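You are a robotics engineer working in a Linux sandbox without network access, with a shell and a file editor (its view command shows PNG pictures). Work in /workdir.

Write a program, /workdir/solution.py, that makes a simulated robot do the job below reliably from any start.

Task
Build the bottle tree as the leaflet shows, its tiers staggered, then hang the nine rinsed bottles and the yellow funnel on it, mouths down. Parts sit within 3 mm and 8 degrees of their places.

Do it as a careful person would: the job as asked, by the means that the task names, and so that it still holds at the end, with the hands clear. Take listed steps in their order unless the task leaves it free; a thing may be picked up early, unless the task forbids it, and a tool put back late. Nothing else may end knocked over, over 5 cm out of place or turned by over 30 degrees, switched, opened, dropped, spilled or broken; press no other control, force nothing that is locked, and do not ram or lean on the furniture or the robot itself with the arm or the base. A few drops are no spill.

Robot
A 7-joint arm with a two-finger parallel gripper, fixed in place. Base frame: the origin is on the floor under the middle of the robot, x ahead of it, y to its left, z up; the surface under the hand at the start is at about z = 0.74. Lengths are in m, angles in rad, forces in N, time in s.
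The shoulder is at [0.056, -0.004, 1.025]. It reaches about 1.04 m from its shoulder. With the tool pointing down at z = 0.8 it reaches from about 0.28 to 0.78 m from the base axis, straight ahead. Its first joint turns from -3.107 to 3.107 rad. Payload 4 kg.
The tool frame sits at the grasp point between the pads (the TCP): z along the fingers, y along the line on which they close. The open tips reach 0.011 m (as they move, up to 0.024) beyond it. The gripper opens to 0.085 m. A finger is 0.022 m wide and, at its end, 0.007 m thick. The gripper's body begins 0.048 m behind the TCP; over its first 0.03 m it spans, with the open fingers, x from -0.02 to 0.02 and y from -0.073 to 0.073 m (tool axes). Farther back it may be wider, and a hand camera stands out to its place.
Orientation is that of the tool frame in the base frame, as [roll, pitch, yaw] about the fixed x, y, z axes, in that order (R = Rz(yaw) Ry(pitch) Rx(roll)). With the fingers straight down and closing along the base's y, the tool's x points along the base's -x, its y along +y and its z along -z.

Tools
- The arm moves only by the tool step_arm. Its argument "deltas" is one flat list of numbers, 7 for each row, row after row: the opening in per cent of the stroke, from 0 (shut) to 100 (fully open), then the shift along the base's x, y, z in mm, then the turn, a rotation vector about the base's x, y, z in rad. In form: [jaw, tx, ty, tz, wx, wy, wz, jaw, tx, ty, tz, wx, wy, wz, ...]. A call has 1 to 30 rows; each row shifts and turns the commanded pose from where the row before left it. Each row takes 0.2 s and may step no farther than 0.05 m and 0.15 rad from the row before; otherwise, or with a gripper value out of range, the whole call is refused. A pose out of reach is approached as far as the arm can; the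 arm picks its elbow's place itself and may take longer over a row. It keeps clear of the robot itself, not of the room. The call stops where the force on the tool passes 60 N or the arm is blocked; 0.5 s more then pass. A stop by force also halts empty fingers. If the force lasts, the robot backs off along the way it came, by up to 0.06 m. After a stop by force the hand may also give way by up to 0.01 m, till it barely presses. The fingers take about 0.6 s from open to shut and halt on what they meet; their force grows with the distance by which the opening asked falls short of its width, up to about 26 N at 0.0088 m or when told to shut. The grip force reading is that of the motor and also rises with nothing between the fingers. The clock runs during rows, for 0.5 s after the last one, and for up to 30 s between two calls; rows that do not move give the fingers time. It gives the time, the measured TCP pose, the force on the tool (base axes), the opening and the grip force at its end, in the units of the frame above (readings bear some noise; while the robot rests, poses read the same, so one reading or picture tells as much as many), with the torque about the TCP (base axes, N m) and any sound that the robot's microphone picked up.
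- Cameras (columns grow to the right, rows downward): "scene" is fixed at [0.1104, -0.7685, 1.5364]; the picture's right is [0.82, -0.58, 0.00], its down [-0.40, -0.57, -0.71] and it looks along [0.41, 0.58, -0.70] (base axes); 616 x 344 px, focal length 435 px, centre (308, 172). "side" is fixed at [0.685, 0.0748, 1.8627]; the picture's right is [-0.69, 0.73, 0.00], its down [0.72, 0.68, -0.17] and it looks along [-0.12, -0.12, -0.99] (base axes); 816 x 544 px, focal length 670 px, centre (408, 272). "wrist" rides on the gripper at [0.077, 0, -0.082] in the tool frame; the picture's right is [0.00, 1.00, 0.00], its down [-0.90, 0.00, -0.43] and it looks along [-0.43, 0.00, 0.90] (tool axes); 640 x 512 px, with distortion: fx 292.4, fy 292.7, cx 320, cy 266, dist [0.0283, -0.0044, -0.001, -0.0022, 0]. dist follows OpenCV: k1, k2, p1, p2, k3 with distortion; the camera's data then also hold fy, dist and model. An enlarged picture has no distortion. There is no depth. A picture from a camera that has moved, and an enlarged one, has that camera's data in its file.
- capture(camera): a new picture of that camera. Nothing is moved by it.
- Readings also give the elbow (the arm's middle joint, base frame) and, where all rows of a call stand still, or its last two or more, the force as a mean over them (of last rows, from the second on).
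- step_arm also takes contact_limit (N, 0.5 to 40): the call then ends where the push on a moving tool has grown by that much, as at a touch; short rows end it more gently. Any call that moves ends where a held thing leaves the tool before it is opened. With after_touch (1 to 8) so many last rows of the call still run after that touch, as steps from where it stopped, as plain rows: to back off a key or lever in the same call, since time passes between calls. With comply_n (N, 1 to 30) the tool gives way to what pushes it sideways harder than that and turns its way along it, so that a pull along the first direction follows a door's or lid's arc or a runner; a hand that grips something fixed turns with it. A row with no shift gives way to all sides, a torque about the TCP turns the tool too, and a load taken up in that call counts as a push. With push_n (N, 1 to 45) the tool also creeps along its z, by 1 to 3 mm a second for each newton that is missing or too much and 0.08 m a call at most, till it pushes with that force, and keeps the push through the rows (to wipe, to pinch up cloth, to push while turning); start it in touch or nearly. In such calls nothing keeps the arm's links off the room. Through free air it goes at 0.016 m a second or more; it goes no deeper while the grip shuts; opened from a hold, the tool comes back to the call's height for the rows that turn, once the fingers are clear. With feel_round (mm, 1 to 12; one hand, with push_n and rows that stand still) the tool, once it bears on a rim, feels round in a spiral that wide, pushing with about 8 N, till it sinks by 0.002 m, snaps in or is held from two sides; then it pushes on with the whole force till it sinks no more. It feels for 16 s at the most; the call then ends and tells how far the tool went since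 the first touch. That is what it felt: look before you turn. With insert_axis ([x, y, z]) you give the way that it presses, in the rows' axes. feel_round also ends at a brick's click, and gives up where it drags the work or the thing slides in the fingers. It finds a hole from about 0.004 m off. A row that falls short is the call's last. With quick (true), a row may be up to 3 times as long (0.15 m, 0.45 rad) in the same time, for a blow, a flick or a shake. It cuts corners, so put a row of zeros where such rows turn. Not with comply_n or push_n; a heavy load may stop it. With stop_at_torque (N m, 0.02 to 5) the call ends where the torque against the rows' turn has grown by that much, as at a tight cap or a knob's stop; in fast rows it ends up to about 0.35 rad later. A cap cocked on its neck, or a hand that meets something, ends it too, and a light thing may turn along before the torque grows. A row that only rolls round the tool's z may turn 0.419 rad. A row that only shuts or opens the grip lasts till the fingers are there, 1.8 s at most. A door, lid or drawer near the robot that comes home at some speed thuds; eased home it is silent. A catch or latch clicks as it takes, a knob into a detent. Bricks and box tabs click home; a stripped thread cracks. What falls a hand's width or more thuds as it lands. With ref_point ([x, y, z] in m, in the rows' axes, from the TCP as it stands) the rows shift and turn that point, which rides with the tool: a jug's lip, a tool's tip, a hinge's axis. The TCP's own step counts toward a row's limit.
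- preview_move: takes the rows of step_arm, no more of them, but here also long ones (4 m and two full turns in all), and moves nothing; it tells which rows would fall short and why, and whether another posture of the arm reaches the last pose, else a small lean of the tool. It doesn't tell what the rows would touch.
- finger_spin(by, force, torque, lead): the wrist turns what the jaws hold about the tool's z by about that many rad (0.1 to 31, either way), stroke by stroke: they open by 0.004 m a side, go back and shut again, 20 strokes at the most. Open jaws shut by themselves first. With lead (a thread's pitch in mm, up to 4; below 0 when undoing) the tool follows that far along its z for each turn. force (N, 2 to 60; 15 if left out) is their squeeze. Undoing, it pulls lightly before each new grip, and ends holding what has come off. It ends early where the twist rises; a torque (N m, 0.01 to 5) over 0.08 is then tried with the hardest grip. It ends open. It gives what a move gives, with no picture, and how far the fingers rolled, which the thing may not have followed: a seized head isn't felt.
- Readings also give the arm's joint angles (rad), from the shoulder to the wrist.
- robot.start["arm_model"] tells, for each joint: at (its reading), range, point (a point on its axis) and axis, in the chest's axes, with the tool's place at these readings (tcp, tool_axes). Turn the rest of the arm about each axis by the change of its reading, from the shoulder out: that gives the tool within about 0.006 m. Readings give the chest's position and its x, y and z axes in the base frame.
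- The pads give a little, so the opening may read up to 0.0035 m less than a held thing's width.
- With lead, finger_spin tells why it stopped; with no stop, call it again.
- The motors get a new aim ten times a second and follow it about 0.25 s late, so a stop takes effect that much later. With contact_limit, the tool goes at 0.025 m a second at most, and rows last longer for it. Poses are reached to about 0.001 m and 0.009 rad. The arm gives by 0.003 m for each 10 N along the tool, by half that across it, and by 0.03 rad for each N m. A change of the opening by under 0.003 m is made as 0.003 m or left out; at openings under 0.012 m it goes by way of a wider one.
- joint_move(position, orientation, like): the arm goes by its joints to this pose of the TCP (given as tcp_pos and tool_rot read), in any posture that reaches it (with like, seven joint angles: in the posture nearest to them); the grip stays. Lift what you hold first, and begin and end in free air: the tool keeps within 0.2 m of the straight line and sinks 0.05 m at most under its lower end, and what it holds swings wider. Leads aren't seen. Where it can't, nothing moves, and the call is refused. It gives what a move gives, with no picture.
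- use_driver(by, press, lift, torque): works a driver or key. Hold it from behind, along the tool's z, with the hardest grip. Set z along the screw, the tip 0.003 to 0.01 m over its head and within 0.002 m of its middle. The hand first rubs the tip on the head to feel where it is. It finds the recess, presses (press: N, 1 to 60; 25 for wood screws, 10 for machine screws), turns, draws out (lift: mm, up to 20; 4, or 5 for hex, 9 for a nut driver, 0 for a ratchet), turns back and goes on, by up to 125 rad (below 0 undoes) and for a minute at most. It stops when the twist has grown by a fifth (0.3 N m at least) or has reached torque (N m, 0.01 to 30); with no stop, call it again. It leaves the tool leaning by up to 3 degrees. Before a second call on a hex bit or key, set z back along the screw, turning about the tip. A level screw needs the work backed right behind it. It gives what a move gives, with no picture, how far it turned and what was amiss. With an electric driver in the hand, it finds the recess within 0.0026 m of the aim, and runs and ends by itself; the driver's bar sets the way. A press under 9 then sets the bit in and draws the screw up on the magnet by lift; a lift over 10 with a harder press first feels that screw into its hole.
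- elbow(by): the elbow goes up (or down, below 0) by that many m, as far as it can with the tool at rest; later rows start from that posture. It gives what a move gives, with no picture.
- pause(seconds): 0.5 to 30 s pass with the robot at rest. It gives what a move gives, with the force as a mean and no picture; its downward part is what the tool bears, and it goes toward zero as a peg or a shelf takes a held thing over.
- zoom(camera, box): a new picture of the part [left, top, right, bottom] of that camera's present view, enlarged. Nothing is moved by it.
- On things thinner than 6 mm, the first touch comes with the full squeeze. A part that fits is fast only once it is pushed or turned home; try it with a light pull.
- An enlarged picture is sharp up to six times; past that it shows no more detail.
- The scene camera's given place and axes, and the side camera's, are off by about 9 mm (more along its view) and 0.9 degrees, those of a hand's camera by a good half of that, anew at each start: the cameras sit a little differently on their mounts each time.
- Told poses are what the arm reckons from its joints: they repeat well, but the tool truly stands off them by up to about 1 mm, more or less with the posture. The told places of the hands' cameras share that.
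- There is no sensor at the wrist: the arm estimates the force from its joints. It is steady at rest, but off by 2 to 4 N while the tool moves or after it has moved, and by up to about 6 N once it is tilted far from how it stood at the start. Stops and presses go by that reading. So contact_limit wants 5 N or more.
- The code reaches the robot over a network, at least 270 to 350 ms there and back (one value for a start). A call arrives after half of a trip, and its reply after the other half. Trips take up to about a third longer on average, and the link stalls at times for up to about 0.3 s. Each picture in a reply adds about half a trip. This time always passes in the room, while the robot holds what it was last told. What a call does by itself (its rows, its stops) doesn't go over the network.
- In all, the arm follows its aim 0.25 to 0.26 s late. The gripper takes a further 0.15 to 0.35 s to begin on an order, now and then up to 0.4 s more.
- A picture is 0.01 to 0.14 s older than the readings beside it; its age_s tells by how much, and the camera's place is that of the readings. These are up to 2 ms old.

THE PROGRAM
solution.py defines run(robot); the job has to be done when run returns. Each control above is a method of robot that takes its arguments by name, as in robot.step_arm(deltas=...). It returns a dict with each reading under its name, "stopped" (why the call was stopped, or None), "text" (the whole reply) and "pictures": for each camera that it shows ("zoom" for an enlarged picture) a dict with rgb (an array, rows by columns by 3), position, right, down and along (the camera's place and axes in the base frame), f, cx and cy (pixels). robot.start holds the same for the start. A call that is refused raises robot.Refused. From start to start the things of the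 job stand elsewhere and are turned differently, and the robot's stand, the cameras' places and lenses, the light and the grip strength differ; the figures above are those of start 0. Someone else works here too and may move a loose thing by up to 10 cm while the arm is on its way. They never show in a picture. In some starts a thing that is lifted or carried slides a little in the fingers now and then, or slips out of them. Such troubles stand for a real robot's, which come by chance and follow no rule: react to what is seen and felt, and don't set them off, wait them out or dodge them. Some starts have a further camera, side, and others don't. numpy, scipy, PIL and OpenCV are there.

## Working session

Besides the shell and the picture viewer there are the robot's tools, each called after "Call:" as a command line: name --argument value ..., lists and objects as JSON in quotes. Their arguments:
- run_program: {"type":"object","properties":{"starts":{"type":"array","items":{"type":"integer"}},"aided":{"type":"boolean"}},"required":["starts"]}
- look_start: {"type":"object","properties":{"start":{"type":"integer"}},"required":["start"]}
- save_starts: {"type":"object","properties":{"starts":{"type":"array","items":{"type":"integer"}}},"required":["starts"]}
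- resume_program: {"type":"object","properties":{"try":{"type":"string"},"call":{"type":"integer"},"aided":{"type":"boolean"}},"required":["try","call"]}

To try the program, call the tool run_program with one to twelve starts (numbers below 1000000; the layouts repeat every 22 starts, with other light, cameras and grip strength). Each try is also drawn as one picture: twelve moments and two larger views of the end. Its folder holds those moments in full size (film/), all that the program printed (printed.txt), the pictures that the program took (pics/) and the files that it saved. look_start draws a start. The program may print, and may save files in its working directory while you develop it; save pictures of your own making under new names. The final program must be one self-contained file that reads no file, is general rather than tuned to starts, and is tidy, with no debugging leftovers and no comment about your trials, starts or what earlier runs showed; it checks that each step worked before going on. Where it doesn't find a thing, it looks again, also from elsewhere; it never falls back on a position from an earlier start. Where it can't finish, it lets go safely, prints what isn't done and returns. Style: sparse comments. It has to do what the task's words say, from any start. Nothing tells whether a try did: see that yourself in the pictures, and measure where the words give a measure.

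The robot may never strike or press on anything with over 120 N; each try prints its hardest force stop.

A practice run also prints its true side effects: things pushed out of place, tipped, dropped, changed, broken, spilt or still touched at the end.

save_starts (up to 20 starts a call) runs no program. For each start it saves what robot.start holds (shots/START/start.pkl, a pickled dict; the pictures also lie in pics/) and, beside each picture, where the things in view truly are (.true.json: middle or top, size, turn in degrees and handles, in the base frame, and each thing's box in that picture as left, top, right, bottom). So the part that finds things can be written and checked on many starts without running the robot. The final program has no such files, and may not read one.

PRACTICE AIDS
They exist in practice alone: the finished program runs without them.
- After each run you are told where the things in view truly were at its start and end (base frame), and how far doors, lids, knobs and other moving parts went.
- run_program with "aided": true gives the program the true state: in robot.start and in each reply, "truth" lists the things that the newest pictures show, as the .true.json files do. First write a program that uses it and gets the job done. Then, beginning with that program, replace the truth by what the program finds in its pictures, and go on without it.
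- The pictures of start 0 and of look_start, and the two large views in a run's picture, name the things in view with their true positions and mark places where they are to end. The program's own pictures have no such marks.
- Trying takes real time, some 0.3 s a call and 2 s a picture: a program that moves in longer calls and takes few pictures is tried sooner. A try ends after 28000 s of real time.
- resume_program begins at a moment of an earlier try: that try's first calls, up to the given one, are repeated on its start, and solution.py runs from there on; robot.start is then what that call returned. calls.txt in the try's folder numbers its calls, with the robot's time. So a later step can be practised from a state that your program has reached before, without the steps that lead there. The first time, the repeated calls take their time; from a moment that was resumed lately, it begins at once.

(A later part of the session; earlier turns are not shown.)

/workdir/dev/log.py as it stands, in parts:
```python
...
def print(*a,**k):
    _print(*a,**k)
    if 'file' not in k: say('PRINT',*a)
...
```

Call:
run_program --starts '[100,101,102,103,104,105,106,107,108,109,110,111]' --aided false

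```text
start 100: the program ran to its end; ended at 742 s after 352 calls; force stops 0; side effects: none; picture: runs/018_start100/film.png
truly, at the start (base frame, m): drip dish middle [0.617, -0.119, 0.757], turned 85.0 degrees; white spacer middle [0.443, -0.113, 0.76], turned 22.0 degrees; peg tier middle [0.481, -0.371, 0.776], turned 101.0 degrees; rinsed bottle middle [0.381, 0.101, 0.763], turned -177.0 degrees; rinsed bottle middle [0.371, 0.241, 0.763], turned -177.0 degrees; rinsed bottle middle [0.45, 0.106, 0.763], turned -177.0 degrees; peg tier middle [0.449, -0.644, 0.776], turned -60.0 degrees; rinsed bottle middle [0.44, 0.246, 0.763], turned -177.0 degrees; rinsed bottle middle [0.518, 0.111, 0.763], turned -177.0 degrees; rinsed bottle middle [0.509, 0.251, 0.763], turned -177.0 degrees; peg tier middle [0.665, -0.375, 0.776], turned 89.0 degrees; rinsed bottle middle [0.587, 0.116, 0.763], turned -177.0 degrees; rinsed bottle middle [0.578, 0.255, 0.763], turned -177.0 degrees; rinsed bottle middle [0.656, 0.121, 0.763], turned -177.0 degrees; white spacer middle [0.356, -0.166, 0.76], turned 58.0 degrees; top spike middle [0.341, -0.251, 0.778], turned -35.0 degrees
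truly, at the end (base frame, m): drip dish middle [0.617, -0.119, 0.757], turned 86.0 degrees; white spacer middle [0.617, -0.12, 0.778], turned 26.0 degrees; peg tier middle [0.602, -0.11, 0.818], turned 146.0 degrees; rinsed bottle middle [0.687, -0.087, 0.851], turned -46.0 degrees; rinsed bottle middle [0.687, -0.085, 0.945], turned 26.0 degrees; rinsed bottle middle [0.612, -0.198, 0.851], turned 16.0 degrees; peg tier middle [0.632, -0.112, 0.912], turned 26.0 degrees; rinsed bottle middle [0.552, -0.076, 0.945], turned 146.0 degrees; rinsed bottle middle [0.552, -0.076, 0.851], turned -78.0 degrees; rinsed bottle middle [0.611, -0.198, 0.945], turned -23.0 degrees; peg tier middle [0.618, -0.102, 0.865], turned 86.0 degrees; rinsed bottle middle [0.622, -0.043, 0.9], turned 65.0 degrees; rinsed bottle middle [0.68, -0.162, 0.9], turned 22.0 degrees; rinsed bottle middle [0.546, -0.154, 0.898], turned -84.0 degrees; white spacer middle [0.616, -0.12, 0.943], turned 86.0 degrees; top spike middle [0.616, -0.12, 0.985], turned 26.0 degrees
The tree is built; the nine bottles and the funnel hang on it.

start 101: the program ran to its end; ended at 644 s after 297 calls; force stops 0; side effects: none; picture: runs/018_start101/film.png
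truly, at the start (base frame, m): drip dish middle [0.62, -0.159, 0.757], turned 14.0 degrees; white spacer middle [0.438, -0.011, 0.76], turned 154.0 degrees; peg tier middle [0.427, -0.426, 0.776], turned -158.0 degrees; rinsed bottle middle [0.474, 0.13, 0.763], turned -179.0 degrees; rinsed bottle middle [0.47, 0.27, 0.763], turned -179.0 degrees; rinsed bottle middle [0.543, 0.132, 0.763], turned -179.0 degrees; peg tier middle [0.518, -0.614, 0.776], turned -150.0 degrees; rinsed bottle middle [0.539, 0.272, 0.763], turned -179.0 degrees; rinsed bottle middle [0.612, 0.134, 0.763], turned -179.0 degrees; rinsed bottle middle [0.608, 0.274, 0.763], turned -179.0 degrees; peg tier middle [0.747, -0.405, 0.776], turned 17.0 degrees; rinsed bottle middle [0.681, 0.136, 0.763], turned -179.0 degrees; rinsed bottle middle [0.677, 0.276, 0.763], turned -179.0 degrees; rinsed bottle middle [0.749, 0.138, 0.763], turned -179.0 degrees; white spacer middle [0.426, -0.115, 0.76], turned -145.0 degrees; top spike middle [0.437, -0.297, 0.778], turned 24.0 degrees
truly, at the end (base frame, m): drip dish middle [0.619, -0.159, 0.757], turned 14.0 degrees; white spacer middle [0.618, -0.159, 0.943], turned 133.0 degrees; peg tier middle [0.614, -0.176, 0.818], turned -105.0 degrees; rinsed bottle middle [0.695, -0.139, 0.851], turned -75.0 degrees; rinsed bottle middle [0.673, -0.215, 0.899], turned 20.0 degrees; rinsed bottle middle [0.564, -0.103, 0.851], turned -89.0 degrees; peg tier middle [0.602, -0.163, 0.865], turned -166.0 degrees; rinsed bottle middle [0.694, -0.141, 0.946], turned 24.0 degrees; rinsed bottle middle [0.598, -0.235, 0.851], turned 4.0 degrees; rinsed bottle middle [0.543, -0.178, 0.898], turned -76.0 degrees; peg tier middle [0.635, -0.155, 0.912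], turned 14.0 degrees; rinsed bottle middle [0.64, -0.086, 0.9], turned 51.0 degrees; rinsed bottle middle [0.566, -0.102, 0.946], turned 134.0 degrees; rinsed bottle middle [0.596, -0.235, 0.945], turned 30.0 degrees; white spacer middle [0.619, -0.159, 0.778], turned -165.0 degrees; top spike middle [0.618, -0.159, 0.985], turned 13.0 degrees
The tree is built; the nine bottles and the funnel hang on it.

start 102: the program ran to its end; ended at 649 s after 303 calls; force stops 0; side effects: none; picture: runs/018_start102/film.png
truly, at the start (base frame, m): drip dish middle [0.671, -0.106, 0.757], turned -88.0 degrees; white spacer middle [0.448, -0.173, 0.76], turned 108.0 degrees; peg tier middle [0.565, -0.381, 0.776], turned -88.0 degrees; rinsed bottle middle [0.458, 0.168, 0.763], turned -179.0 degrees; rinsed bottle middle [0.454, 0.308, 0.763], turned -179.0 degrees; rinsed bottle middle [0.527, 0.17, 0.763], turned -179.0 degrees; peg tier middle [0.532, -0.584, 0.776], turned -21.0 degrees; rinsed bottle middle [0.523, 0.31, 0.763], turned -179.0 degrees; rinsed bottle middle [0.596, 0.172, 0.763], turned -179.0 degrees; rinsed bottle middle [0.592, 0.312, 0.763], turned -179.0 degrees; peg tier middle [0.79, -0.341, 0.776], turned 180.0 degrees; rinsed bottle middle [0.665, 0.174, 0.763], turned -179.0 degrees; rinsed bottle middle [0.661, 0.314, 0.763], turned -179.0 degrees; rinsed bottle middle [0.734, 0.176, 0.763], turned -179.0 degrees; white spacer middle [0.484, -0.08, 0.76], turned 106.0 degrees; top spike middle [0.406, -0.014, 0.778], turned 91.0 degrees
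truly, at the end (base frame, m): drip dish middle [0.671, -0.106, 0.757], turned -88.0 degrees; white spacer middle [0.672, -0.107, 0.943], turned 92.0 degrees; peg tier middle [0.672, -0.124, 0.818], turned -89.0 degrees; rinsed bottle middle [0.603, -0.069, 0.851], turned -99.0 degrees; rinsed bottle middle [0.741, -0.143, 0.898], turned 43.0 degrees; rinsed bottle middle [0.674, -0.185, 0.851], turned 48.0 degrees; peg tier middle [0.672, -0.089, 0.865], turned 92.0 degrees; rinsed bottle middle [0.605, -0.148, 0.898], turned -58.0 degrees; rinsed bottle middle [0.739, -0.065, 0.851], turned -59.0 degrees; rinsed bottle middle [0.675, -0.183, 0.946], turned -11.0 degrees; peg tier middle [0.673, -0.124, 0.912], turned -88.0 degrees; rinsed bottle middle [0.67, -0.028, 0.898], turned 92.0 degrees; rinsed bottle middle [0.603, -0.07, 0.946], turned 83.0 degrees; rinsed bottle middle [0.739, -0.065, 0.945], turned 32.0 degrees; white spacer middle [0.672, -0.106, 0.778], turned 91.0 degrees; top spike middle [0.672, -0.106, 0.985], turned 92.0 degrees
The tree is built; the nine bottles and the funnel hang on it.

start 103: the program ran to its end; ended at 665 s after 306 calls; force stops 0; side effects: none; picture: runs/018_start103/film.png
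truly, at the start (base frame, m): drip dish middle [0.63, -0.1, 0.757], turned -60.0 degrees; white spacer middle [0.417, 0.03, 0.76], turned -58.0 degrees; peg tier middle [0.492, -0.369, 0.776], turned 24.0 degrees; rinsed bottle middle [0.432, 0.173, 0.763], turned 174.0 degrees; rinsed bottle middle [0.444, 0.312, 0.763], turned 174.0 degrees; rinsed bottle middle [0.501, 0.166, 0.763], turned 174.0 degrees; peg tier middle [0.596, -0.615, 0.776], turned -107.0 degrees; rinsed bottle middle [0.513, 0.306, 0.763], turned 174.0 degrees; rinsed bottle middle [0.569, 0.16, 0.763], turned 174.0 degrees; rinsed bottle middle [0.582, 0.3, 0.763], turned 174.0 degrees; peg tier middle [0.723, -0.37, 0.776], turned 116.0 degrees; rinsed bottle middle [0.638, 0.154, 0.763], turned 174.0 degrees; rinsed bottle middle [0.651, 0.293, 0.763], turned 174.0 degrees; rinsed bottle middle [0.707, 0.148, 0.763], turned 174.0 degrees; white spacer middle [0.428, -0.112, 0.76], turned -14.0 degrees; top spike middle [0.41, -0.179, 0.778], turned -72.0 degrees
truly, at the end (base frame, m): drip dish middle [0.63, -0.1, 0.757], turned -60.0 degrees; white spacer middle [0.63, -0.099, 0.943], turned -120.0 degrees; peg tier middle [0.639, -0.084, 0.818], turned 58.0 degrees; rinsed bottle middle [0.667, -0.168, 0.851], turned 28.0 degrees; rinsed bottle middle [0.708, -0.1, 0.898], turned 42.0 degrees; rinsed bottle middle [0.671, -0.033, 0.851], turned -32.0 degrees; peg tier middle [0.621, -0.114, 0.865], turned -121.0 degrees; rinsed bottle middle [0.668, -0.167, 0.945], turned 9.0 degrees; rinsed bottle middle [0.552, -0.097, 0.851], turned -92.0 degrees; rinsed bottle middle [0.669, -0.031, 0.945], turned 60.0 degrees; peg tier middle [0.613, -0.099, 0.912], turned 180.0 degrees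; rinsed bottle middle [0.589, -0.166, 0.898], turned 15.0 degrees; rinsed bottle middle [0.552, -0.1, 0.946], turned -109.0 degrees; rinsed bottle middle [0.593, -0.03, 0.898], turned 118.0 degrees; white spacer middle [0.63, -0.099, 0.778], turned 0.0 degrees; top spike middle [0.63, -0.099, 0.985], turned -60.0 degrees
The tree is built; the nine bottles and the funnel hang on it.

start 104: the program ran to its end; ended at 661 s after 299 calls; force stops 0; side effects: none; picture: runs/018_start104/film.png
truly, at the start (base frame, m): drip dish middle [0.512, -0.114, 0.757], turned -116.0 degrees; white spacer middle [0.312, -0.035, 0.76], turned -143.0 degrees; peg tier middle [0.372, -0.351, 0.776], turned -83.0 degrees; rinsed bottle middle [0.367, 0.219, 0.763], turned 164.0 degrees; rinsed bottle middle [0.406, 0.353, 0.763], turned 164.0 degrees; rinsed bottle middle [0.433, 0.2, 0.763], turned 164.0 degrees; peg tier middle [0.443, -0.571, 0.776], turned 93.0 degrees; rinsed bottle middle [0.472, 0.334, 0.763], turned 164.0 degrees; rinsed bottle middle [0.5, 0.181, 0.763], turned 164.0 degrees; rinsed bottle middle [0.538, 0.315, 0.763], turned 164.0 degrees; peg tier middle [0.567, -0.379, 0.776], turned -94.0 degrees; rinsed bottle middle [0.566, 0.162, 0.763], turned 164.0 degrees; rinsed bottle middle [0.605, 0.296, 0.763], turned 164.0 degrees; rinsed bottle middle [0.632, 0.142, 0.763], turned 164.0 degrees; white spacer middle [0.307, -0.203, 0.76], turned -75.0 degrees; top spike middle [0.391, -0.467, 0.778], turned -108.0 degrees
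truly, at the end (base frame, m): drip dish middle [0.512, -0.114, 0.757], turned -116.0 degrees; white spacer middle [0.512, -0.114, 0.943], turned -116.0 degrees; peg tier middle [0.521, -0.129, 0.818], turned -56.0 degrees; rinsed bottle middle [0.476, -0.183, 0.898], turned 20.0 degrees; rinsed bottle middle [0.47, -0.05, 0.9], turned 98.0 degrees; rinsed bottle middle [0.59, -0.109, 0.898], turned 47.0 degrees; peg tier middle [0.495, -0.115, 0.912], turned -176.0 degrees; rinsed bottle middle [0.435, -0.12, 0.946], turned -92.0 degrees; rinsed bottle middle [0.434, -0.119, 0.851], turned 93.0 degrees; rinsed bottle middle [0.556, -0.177, 0.947], turned 5.0 degrees; peg tier middle [0.504, -0.129, 0.865], turned -117.0 degrees; rinsed bottle middle [0.555, -0.179, 0.851], turned 34.0 degrees; rinsed bottle middle [0.547, -0.044, 0.945], turned 21.0 degrees; rinsed bottle middle [0.546, -0.044, 0.851], turned -26.0 degrees; white spacer middle [0.512, -0.114, 0.778], turned -57.0 degrees; top spike middle [0.511, -0.114, 0.985], turned -56.0 degrees
The tree is built; the nine bottles and the funnel hang on it.

start 105: the program ran to its end; ended at 667 s after 322 calls; force stops 0; side effects: none; picture: runs/018_start105/film.png
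truly, at the start (base frame, m): drip dish middle [0.49, 0.305, 0.757], turned -127.0 degrees; white spacer middle [0.328, 0.218, 0.76], turned 91.0 degrees; peg tier middle [0.583, 0.026, 0.776], turned 105.0 degrees; rinsed bottle middle [0.242, 0.399, 0.763], turned -132.0 degrees; rinsed bottle middle [0.137, 0.492, 0.763], turned -132.0 degrees; rinsed bottle middle [0.288, 0.451, 0.763], turned -132.0 degrees; peg tier middle [0.777, 0.093, 0.776], turned 137.0 degrees; rinsed bottle middle [0.183, 0.544, 0.763], turned -132.0 degrees; rinsed bottle middle [0.333, 0.502, 0.763], turned -132.0 degrees; rinsed bottle middle [0.229, 0.595, 0.763], turned -132.0 degrees; peg tier middle [0.672, 0.171, 0.776], turned -46.0 degrees; rinsed bottle middle [0.379, 0.554, 0.763], turned -132.0 degrees; rinsed bottle middle [0.275, 0.647, 0.763], turned -132.0 degrees; rinsed bottle middle [0.425, 0.605, 0.763], turned -132.0 degrees; white spacer middle [0.375, 0.175, 0.76], turned 139.0 degrees; top spike middle [0.45, 0.075, 0.778], turned 19.0 degrees
truly, at the end (base frame, m): drip dish middle [0.49, 0.305, 0.757], turned -127.0 degrees; white spacer middle [0.49, 0.304, 0.943], turned 54.0 degrees; peg tier middle [0.5, 0.318, 0.865], turned 55.0 degrees; rinsed bottle middle [0.568, 0.298, 0.851], turned 86.0 degrees; rinsed bottle middle [0.536, 0.368, 0.898], turned 98.0 degrees; rinsed bottle middle [0.458, 0.376, 0.851], turned 5.0 degrees; peg tier middle [0.48, 0.29, 0.912], turned -126.0 degrees; rinsed bottle middle [0.567, 0.295, 0.946], turned 56.0 degrees; rinsed bottle middle [0.445, 0.24, 0.851], turned 145.0 degrees; rinsed bottle middle [0.412, 0.312, 0.898], turned 131.0 degrees; peg tier middle [0.507, 0.303, 0.818], turned -5.0 degrees; rinsed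 bottle middle [0.523, 0.233, 0.899], turned 73.0 degrees; rinsed bottle middle [0.445, 0.242, 0.947], turned -47.0 degrees; rinsed bottle middle [0.46, 0.376, 0.945], turned 114.0 degrees; white spacer middle [0.49, 0.304, 0.778], turned 113.0 degrees; top spike middle [0.491, 0.303, 0.985], turned 54.0 degrees
The tree is built; the nine bottles and the funnel hang on it.

start 106: the program ran to its end; ended at 658 s after 299 calls; force stops 0; side effects: none; picture: runs/018_start106/film.png
truly, at the start (base frame, m): drip dish middle [0.672, -0.001, 0.757], turned -19.0 degrees; white spacer middle [0.441, 0.089, 0.76], turned -66.0 degrees; peg tier middle [0.467, -0.261, 0.776], turned -97.0 degrees; rinsed bottle middle [0.437, 0.271, 0.763], turned 173.0 degrees; rinsed bottle middle [0.452, 0.41, 0.763], turned 173.0 degrees; rinsed bottle middle [0.505, 0.263, 0.763], turned 173.0 degrees; peg tier middle [0.587, -0.52, 0.776], turned -44.0 degrees; rinsed bottle middle [0.52, 0.402, 0.763], turned 173.0 degrees; rinsed bottle middle [0.574, 0.256, 0.763], turned 173.0 degrees; rinsed bottle middle [0.589, 0.395, 0.763], turned 173.0 degrees; peg tier middle [0.629, -0.224, 0.776], turned -93.0 degrees; rinsed bottle middle [0.642, 0.248, 0.763], turned 173.0 degrees; rinsed bottle middle [0.658, 0.387, 0.763], turned 173.0 degrees; rinsed bottle middle [0.711, 0.241, 0.763], turned 173.0 degrees; white spacer middle [0.456, -0.004, 0.76], turned 14.0 degrees; top spike middle [0.475, -0.091, 0.778], turned -64.0 degrees
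truly, at the end (base frame, m): drip dish middle [0.672, -0.001, 0.757], turned -19.0 degrees; white spacer middle [0.671, -0.001, 0.943], turned -140.0 degrees; peg tier middle [0.688, -0.007, 0.865], turned -20.0 degrees; rinsed bottle middle [0.597, 0.025, 0.851], turned -63.0 degrees; rinsed bottle middle [0.745, -0.027, 0.898], turned 51.0 degrees; rinsed bottle middle [0.685, -0.078, 0.851], turned 30.0 degrees; peg tier middle [0.684, 0.01, 0.912], turned 40.0 degrees; rinsed bottle middle [0.73, 0.05, 0.945], turned 84.0 degrees; rinsed bottle middle [0.731, 0.049, 0.851], turned -51.0 degrees; rinsed bottle middle [0.685, -0.078, 0.945], turned 57.0 degrees; peg tier middle [0.674, -0.018, 0.818], turned -80.0 degrees; rinsed bottle middle [0.657, 0.076, 0.898], turned 100.0 degrees; rinsed bottle middle [0.599, 0.024, 0.947], turned 60.0 degrees; rinsed bottle middle [0.612, -0.052, 0.898], turned -49.0 degrees; white spacer middle [0.672, -0.001, 0.778], turned -19.0 degrees; top spike middle [0.67, -0.001, 0.985], turned -80.0 degrees
The tree is built; the nine bottles and the funnel hang on it.

start 107: the program ran to its end; ended at 661 s after 306 calls; force stops 0; side effects: none; picture: runs/018_start107/film.png
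truly, at the start (base frame, m): drip dish middle [0.604, -0.164, 0.757], turned -19.0 degrees; white spacer middle [0.409, -0.028, 0.76], turned -1.0 degrees; peg tier middle [0.436, -0.411, 0.776], turned 0.0 degrees; rinsed bottle middle [0.421, 0.155, 0.763], turned 171.0 degrees; rinsed bottle middle [0.442, 0.294, 0.763], turned 171.0 degrees; rinsed bottle middle [0.489, 0.145, 0.763], turned 171.0 degrees; peg tier middle [0.473, -0.672, 0.776], turned -103.0 degrees; rinsed bottle middle [0.51, 0.284, 0.763], turned 171.0 degrees; rinsed bottle middle [0.558, 0.135, 0.763], turned 171.0 degrees; rinsed bottle middle [0.578, 0.273, 0.763], turned 171.0 degrees; peg tier middle [0.736, -0.429, 0.776], turned 177.0 degrees; rinsed bottle middle [0.626, 0.125, 0.763], turned 171.0 degrees; rinsed bottle middle [0.647, 0.263, 0.763], turned 171.0 degrees; rinsed bottle middle [0.694, 0.114, 0.763], turned 171.0 degrees; white spacer middle [0.352, -0.124, 0.76], turned 8.0 degrees; top spike middle [0.588, -0.428, 0.778], turned 77.0 degrees
truly, at the end (base frame, m): drip dish middle [0.604, -0.164, 0.757], turned -19.0 degrees; white spacer middle [0.603, -0.164, 0.778], turned -20.0 degrees; peg tier middle [0.617, -0.153, 0.818], turned 39.0 degrees; rinsed bottle middle [0.616, -0.241, 0.851], turned 29.0 degrees; rinsed bottle middle [0.664, -0.113, 0.851], turned -50.0 degrees; rinsed bottle middle [0.677, -0.19, 0.898], turned 24.0 degrees; peg tier middle [0.62, -0.169, 0.865], turned -20.0 degrees; rinsed bottle middle [0.531, -0.137, 0.947], turned -80.0 degrees; rinsed bottle middle [0.53, -0.137, 0.851], turned -90.0 degrees; rinsed bottle middle [0.663, -0.112, 0.945], turned 40.0 degrees; peg tier middle [0.587, -0.158, 0.912], turned 161.0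 degrees; rinsed bottle middle [0.59, -0.086, 0.898], turned 57.0 degrees; rinsed bottle middle [0.617, -0.239, 0.947], turned -18.0 degrees; rinsed bottle middle [0.544, -0.214, 0.898], turned -69.0 degrees; white spacer middle [0.603, -0.163, 0.943], turned 41.0 degrees; top spike middle [0.604, -0.163, 0.985], turned 100.0 degrees
The tree is built; the nine bottles and the funnel hang on it.

start 108: the program ran to its end; ended at 653 s after 308 calls; force stops 0; side effects: none; picture: runs/018_start108/film.png
truly, at the start (base frame, m): drip dish middle [0.588, -0.148, 0.757], turned -57.0 degrees; white spacer middle [0.362, -0.008, 0.76], turned -38.0 degrees; peg tier middle [0.42, -0.415, 0.776], turned -98.0 degrees; rinsed bottle middle [0.433, 0.118, 0.763], turned -172.0 degrees; rinsed bottle middle [0.412, 0.256, 0.763], turned -172.0 degrees; rinsed bottle middle [0.501, 0.128, 0.763], turned -172.0 degrees; peg tier middle [0.528, -0.624, 0.776], turned 124.0 degrees; rinsed bottle middle [0.48, 0.267, 0.763], turned -172.0 degrees; rinsed bottle middle [0.569, 0.139, 0.763], turned -172.0 degrees; rinsed bottle middle [0.548, 0.277, 0.763], turned -172.0 degrees; peg tier middle [0.634, -0.404, 0.776], turned -83.0 degrees; rinsed bottle middle [0.637, 0.149, 0.763], turned -172.0 degrees; rinsed bottle middle [0.616, 0.287, 0.763], turned -172.0 degrees; rinsed bottle middle [0.706, 0.159, 0.763], turned -172.0 degrees; white spacer middle [0.369, -0.169, 0.76], turned 20.0 degrees; top spike middle [0.378, -0.311, 0.778], turned 94.0 degrees
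truly, at the end (base frame, m): drip dish middle [0.588, -0.148, 0.757], turned -57.0 degrees; white spacer middle [0.587, -0.148, 0.943], turned -116.0 degrees; peg tier middle [0.597, -0.162, 0.818], turned -57.0 degrees; rinsed bottle middle [0.624, -0.078, 0.851], turned -47.0 degrees; rinsed bottle middle [0.666, -0.143, 0.898], turned -67.0 degrees; rinsed bottle middle [0.63, -0.213, 0.851], turned 33.0 degrees; peg tier middle [0.57, -0.149, 0.912], turned -176.0 degrees; rinsed bottle middle [0.631, -0.211, 0.947], turned 1.0 degrees; rinsed bottle middle [0.509, -0.151, 0.851], turned 93.0 degrees; rinsed bottle middle [0.552, -0.217, 0.898], turned -7.0 degrees; peg tier middle [0.58, -0.163, 0.865], turned -117.0 degrees; rinsed bottle middle [0.622, -0.079, 0.946], turned 50.0 degrees; rinsed bottle middle [0.545, -0.082, 0.898], turned 79.0 degrees; rinsed bottle middle [0.511, -0.153, 0.947], turned -95.0 degrees; white spacer middle [0.588, -0.148, 0.778], turned 3.0 degrees; top spike middle [0.587, -0.148, 0.985], turned 124.0 degrees
The tree is built; the nine bottles and the funnel hang on it.

start 109: the program ran to its end; ended at 673 s after 323 calls; force stops 0; side effects: none; picture: runs/018_start109/film.png
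truly, at the start (base frame, m): drip dish middle [0.559, -0.054, 0.757], turned 27.0 degrees; white spacer middle [0.36, 0.006, 0.76], turned -9.0 degrees; peg tier middle [0.446, -0.33, 0.776], turned -91.0 degrees; rinsed bottle middle [0.416, 0.253, 0.763], turned 170.0 degrees; rinsed bottle middle [0.438, 0.391, 0.763], turned 170.0 degrees; rinsed bottle middle [0.484, 0.242, 0.763], turned 170.0 degrees; peg tier middle [0.532, -0.489, 0.776], turned 84.0 degrees; rinsed bottle middle [0.506, 0.38, 0.763], turned 170.0 degrees; rinsed bottle middle [0.552, 0.231, 0.763], turned 170.0 degrees; rinsed bottle middle [0.574, 0.369, 0.763], turned 170.0 degrees; peg tier middle [0.603, -0.297, 0.776], turned -78.0 degrees; rinsed bottle middle [0.62, 0.22, 0.763], turned 170.0 degrees; rinsed bottle middle [0.642, 0.358, 0.763], turned 170.0 degrees; rinsed bottle middle [0.688, 0.209, 0.763], turned 170.0 degrees; white spacer middle [0.36, -0.059, 0.76], turned -19.0 degrees; top spike middle [0.348, -0.186, 0.778], turned -51.0 degrees
truly, at the end (base frame, m): drip dish middle [0.559, -0.054, 0.757], turned 27.0 degrees; white spacer middle [0.558, -0.054, 0.943], turned -34.0 degrees; peg tier middle [0.573, -0.063, 0.865], turned -33.0 degrees; rinsed bottle middle [0.628, -0.018, 0.851], turned -63.0 degrees; rinsed bottle middle [0.624, -0.096, 0.898], turned 11.0 degrees; rinsed bottle middle [0.553, -0.132, 0.851], turned 43.0 degrees; peg tier middle [0.544, -0.044, 0.912], turned 146.0 degrees; rinsed bottle middle [0.628, -0.02, 0.946], turned 23.0 degrees; rinsed bottle middle [0.493, -0.01, 0.851], turned -77.0 degrees; rinsed bottle middle [0.554, -0.132, 0.946], turned 43.0 degrees; peg tier middle [0.557, -0.071, 0.818], turned -93.0 degrees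; rinsed bottle middle [0.562, 0.024, 0.899], turned 48.0 degrees; rinsed bottle middle [0.494, -0.01, 0.946], turned 77.0 degrees; rinsed bottle middle [0.488, -0.09, 0.898], turned -82.0 degrees; white spacer middle [0.558, -0.054, 0.778], turned 27.0 degrees; top spike middle [0.557, -0.054, 0.985], turned -34.0 degrees
The tree is built; the nine bottles and the funnel hang on it.

start 110: the program ran to its end; ended at 691 s after 321 calls; force stops 0; side effects: none; picture: runs/018_start110/film.png
truly, at the start (base frame, m): drip dish middle [0.63, -0.112, 0.757], turned 18.0 degrees; white spacer middle [0.408, -0.217, 0.76], turned 111.0 degrees; peg tier middle [0.411, -0.343, 0.776], turned -89.0 degrees; rinsed bottle middle [0.452, 0.125, 0.763], turned -175.0 degrees; rinsed bottle middle [0.439, 0.265, 0.763], turned -175.0 degrees; rinsed bottle middle [0.521, 0.132, 0.763], turned -175.0 degrees; peg tier middle [0.522, -0.52, 0.776], turned -94.0 degrees; rinsed bottle middle [0.507, 0.271, 0.763], turned -175.0 degrees; rinsed bottle middle [0.589, 0.138, 0.763], turned -175.0 degrees; rinsed bottle middle [0.576, 0.278, 0.763], turned -175.0 degrees; peg tier middle [0.72, -0.379, 0.776], turned 119.0 degrees; rinsed bottle middle [0.658, 0.145, 0.763], turned -175.0 degrees; rinsed bottle middle [0.645, 0.284, 0.763], turned -175.0 degrees; rinsed bottle middle [0.727, 0.152, 0.763], turned -175.0 degrees; white spacer middle [0.41, -0.104, 0.76], turned 65.0 degrees; top spike middle [0.337, -0.22, 0.778], turned 126.0 degrees
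truly, at the end (base frame, m): drip dish middle [0.63, -0.112, 0.757], turned 18.0 degrees; white spacer middle [0.63, -0.112, 0.778], turned 137.0 degrees; peg tier middle [0.643, -0.123, 0.818], turned -40.0 degrees; rinsed bottle middle [0.643, -0.035, 0.851], turned -29.0 degrees; rinsed bottle middle [0.556, -0.139, 0.851], turned 91.0 degrees; rinsed bottle middle [0.686, -0.163, 0.947], turned 16.0 degrees; peg tier middle [0.626, -0.129, 0.865], turned -102.0 degrees; rinsed bottle middle [0.613, -0.188, 0.898], turned -31.0 degrees; rinsed bottle middle [0.69, -0.162, 0.851], turned 50.0 degrees; rinsed bottle middle [0.571, -0.06, 0.898], turned 95.0 degrees; peg tier middle [0.613, -0.117, 0.912], turned -163.0 degrees; rinsed bottle middle [0.704, -0.087, 0.898], turned -52.0 degrees; rinsed bottle middle [0.555, -0.135, 0.945], turned -92.0 degrees; rinsed bottle middle [0.647, -0.035, 0.945], turned 77.0 degrees; white spacer middle [0.629, -0.111, 0.943], turned 17.0 degrees; top spike middle [0.629, -0.111, 0.985], turned 137.0 degrees
The tree is built; the nine bottles and the funnel hang on it.

start 111: the program ran to its end; ended at 673 s after 311 calls; force stops 0; side effects: none; picture: runs/018_start111/film.png
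truly, at the start (base frame, m): drip dish middle [0.648, -0.289, 0.757], turned 90.0 degrees; white spacer middle [0.489, -0.218, 0.76], turned -134.0 degrees; peg tier middle [0.398, -0.507, 0.776], turned -92.0 degrees; rinsed bottle middle [0.42, -0.018, 0.763], turned -171.0 degrees; rinsed bottle middle [0.396, 0.12, 0.763], turned -171.0 degrees; rinsed bottle middle [0.488, -0.006, 0.763], turned -171.0 degrees; peg tier middle [0.468, -0.712, 0.776], turned 116.0 degrees; rinsed bottle middle [0.463, 0.132, 0.763], turned -171.0 degrees; rinsed bottle middle [0.556, 0.006, 0.763], turned -171.0 degrees; rinsed bottle middle [0.531, 0.144, 0.763], turned -171.0 degrees; peg tier middle [0.56, -0.532, 0.776], turned -79.0 degrees; rinsed bottle middle [0.624, 0.018, 0.763], turned -171.0 degrees; rinsed bottle middle [0.599, 0.156, 0.763], turned -171.0 degrees; rinsed bottle middle [0.692, 0.03, 0.763], turned -171.0 degrees; white spacer middle [0.382, -0.219, 0.76], turned 74.0 degrees; top spike middle [0.378, -0.337, 0.778], turned -158.0 degrees
truly, at the end (base frame, m): drip dish middle [0.648, -0.289, 0.757], turned 90.0 degrees; white spacer middle [0.648, -0.289, 0.778], turned -152.0 degrees; peg tier middle [0.648, -0.306, 0.818], turned -92.0 degrees; rinsed bottle middle [0.718, -0.253, 0.851], turned -63.0 degrees; rinsed bottle middle [0.579, -0.325, 0.898], turned 28.0 degrees; rinsed bottle middle [0.582, -0.246, 0.851], turned -75.0 degrees; peg tier middle [0.634, -0.279, 0.912], turned 148.0 degrees; rinsed bottle middle [0.583, -0.246, 0.946], turned -74.0 degrees; rinsed bottle middle [0.645, -0.367, 0.851], turned 17.0 degrees; rinsed bottle middle [0.646, -0.367, 0.945], turned -21.0 degrees; peg tier middle [0.633, -0.296, 0.865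], turned -152.0 degrees; rinsed bottle middle [0.714, -0.33, 0.898], turned 11.0 degrees; rinsed bottle middle [0.717, -0.251, 0.945], turned -43.0 degrees; rinsed bottle middle [0.65, -0.21, 0.898], turned 45.0 degrees; white spacer middle [0.648, -0.288, 0.943], turned -151.0 degrees; top spike middle [0.648, -0.288, 0.985], turned 149.0 degrees
The tree is built; the nine bottles and the funnel hang on it.
```

```bash
cd /workdir && ls runs/018_start100 runs/018_start100/film; ls runs/018_start100/pics | tail -5; python3 -c "
from PIL import Image
im=Image.open('runs/018_start100/film.png'); print(im.size)"; grep -ih "sound\|thud" runs/018_start*/calls.txt | head
```

```text
runs/018_start100:
calls.txt
film
film.png
pics
printed.txt
solution.py

runs/018_start100/film:
00_0s.png
01_27s.png
02_72s.png
03_104s.png
04_132s.png
05_168s.png
06_238s.png
07_298s.png
08_381s.png
09_471s.png
10_656s.png
11_742s.png
392_zoom.png
398_zoom.json
398_zoom.png
400_zoom.json
400_zoom.png
(1280, 1000)
```

View /workdir/runs/018_start100/film.png

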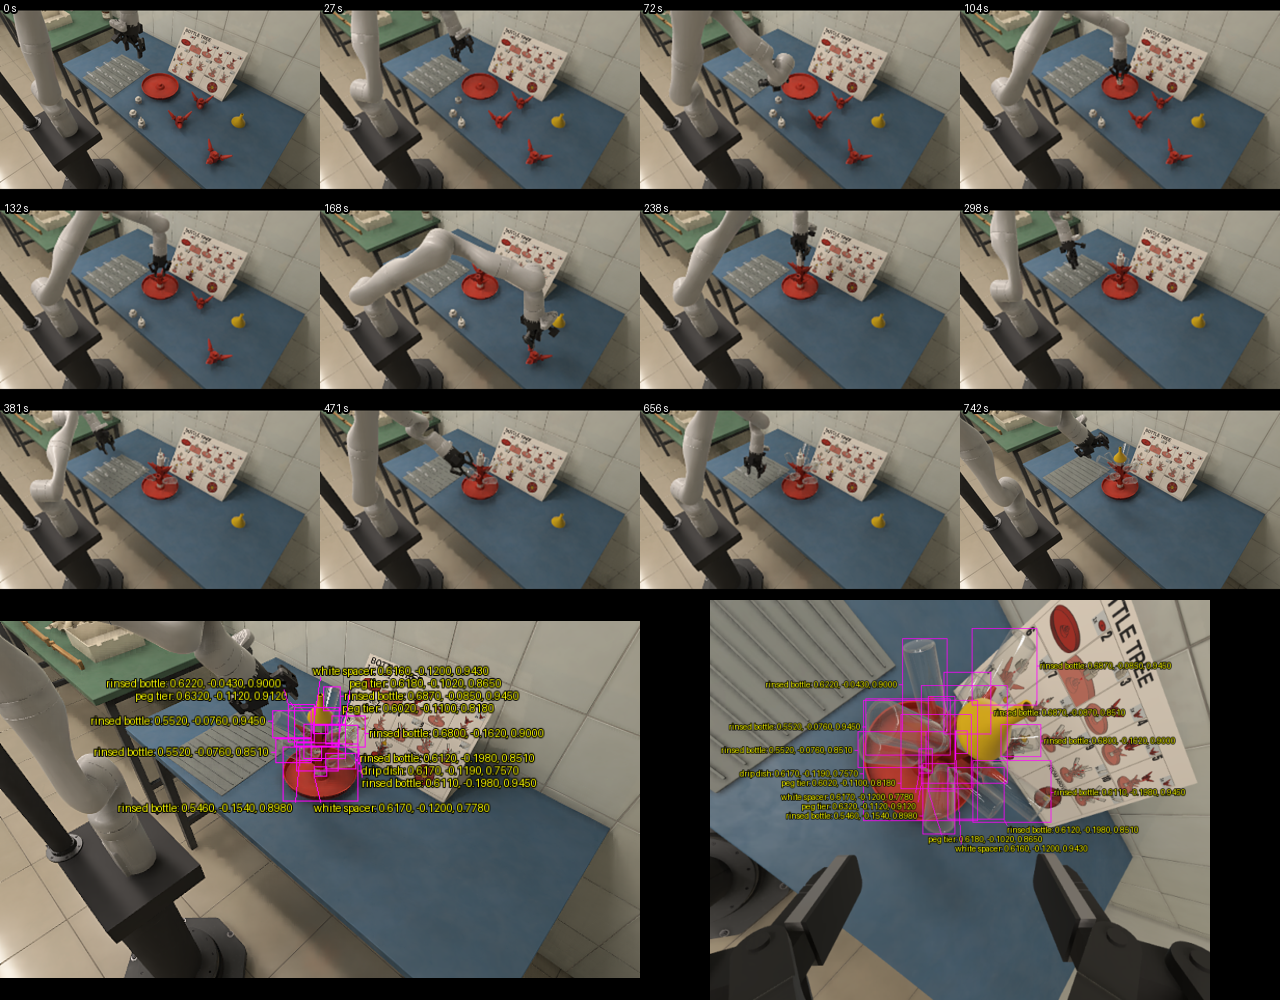

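```bash
cd /workdir && cat > ends.py <<'EOF'
import sys,glob,cv2,numpy as np
runs=sorted(glob.glob(f'runs/{sys.argv[1]}_start*')); T=[]
for r in runs:
    ps=sorted(glob.glob(r+'/pics/*_zoom.png'),key=lambda p:int(p.split('/')[-1].split('_')[0]))
    im=cv2.resize(cv2.imread(ps[-1]),(400,320),interpolation=cv2.INTER_AREA); cv2.putText(im,r.split('start')[1],(5,22),0,0.7,(0,255,0),2); T.append(im)
while len(T)%4: T.append(T[0]*0)
cv2.imwrite('pics/ends.png',np.vstack([np.hstack(T[i:i+4]) for i in range(0,len(T),4)]))
EOF
python3 ends.py 018
```

```text
(no output)
```

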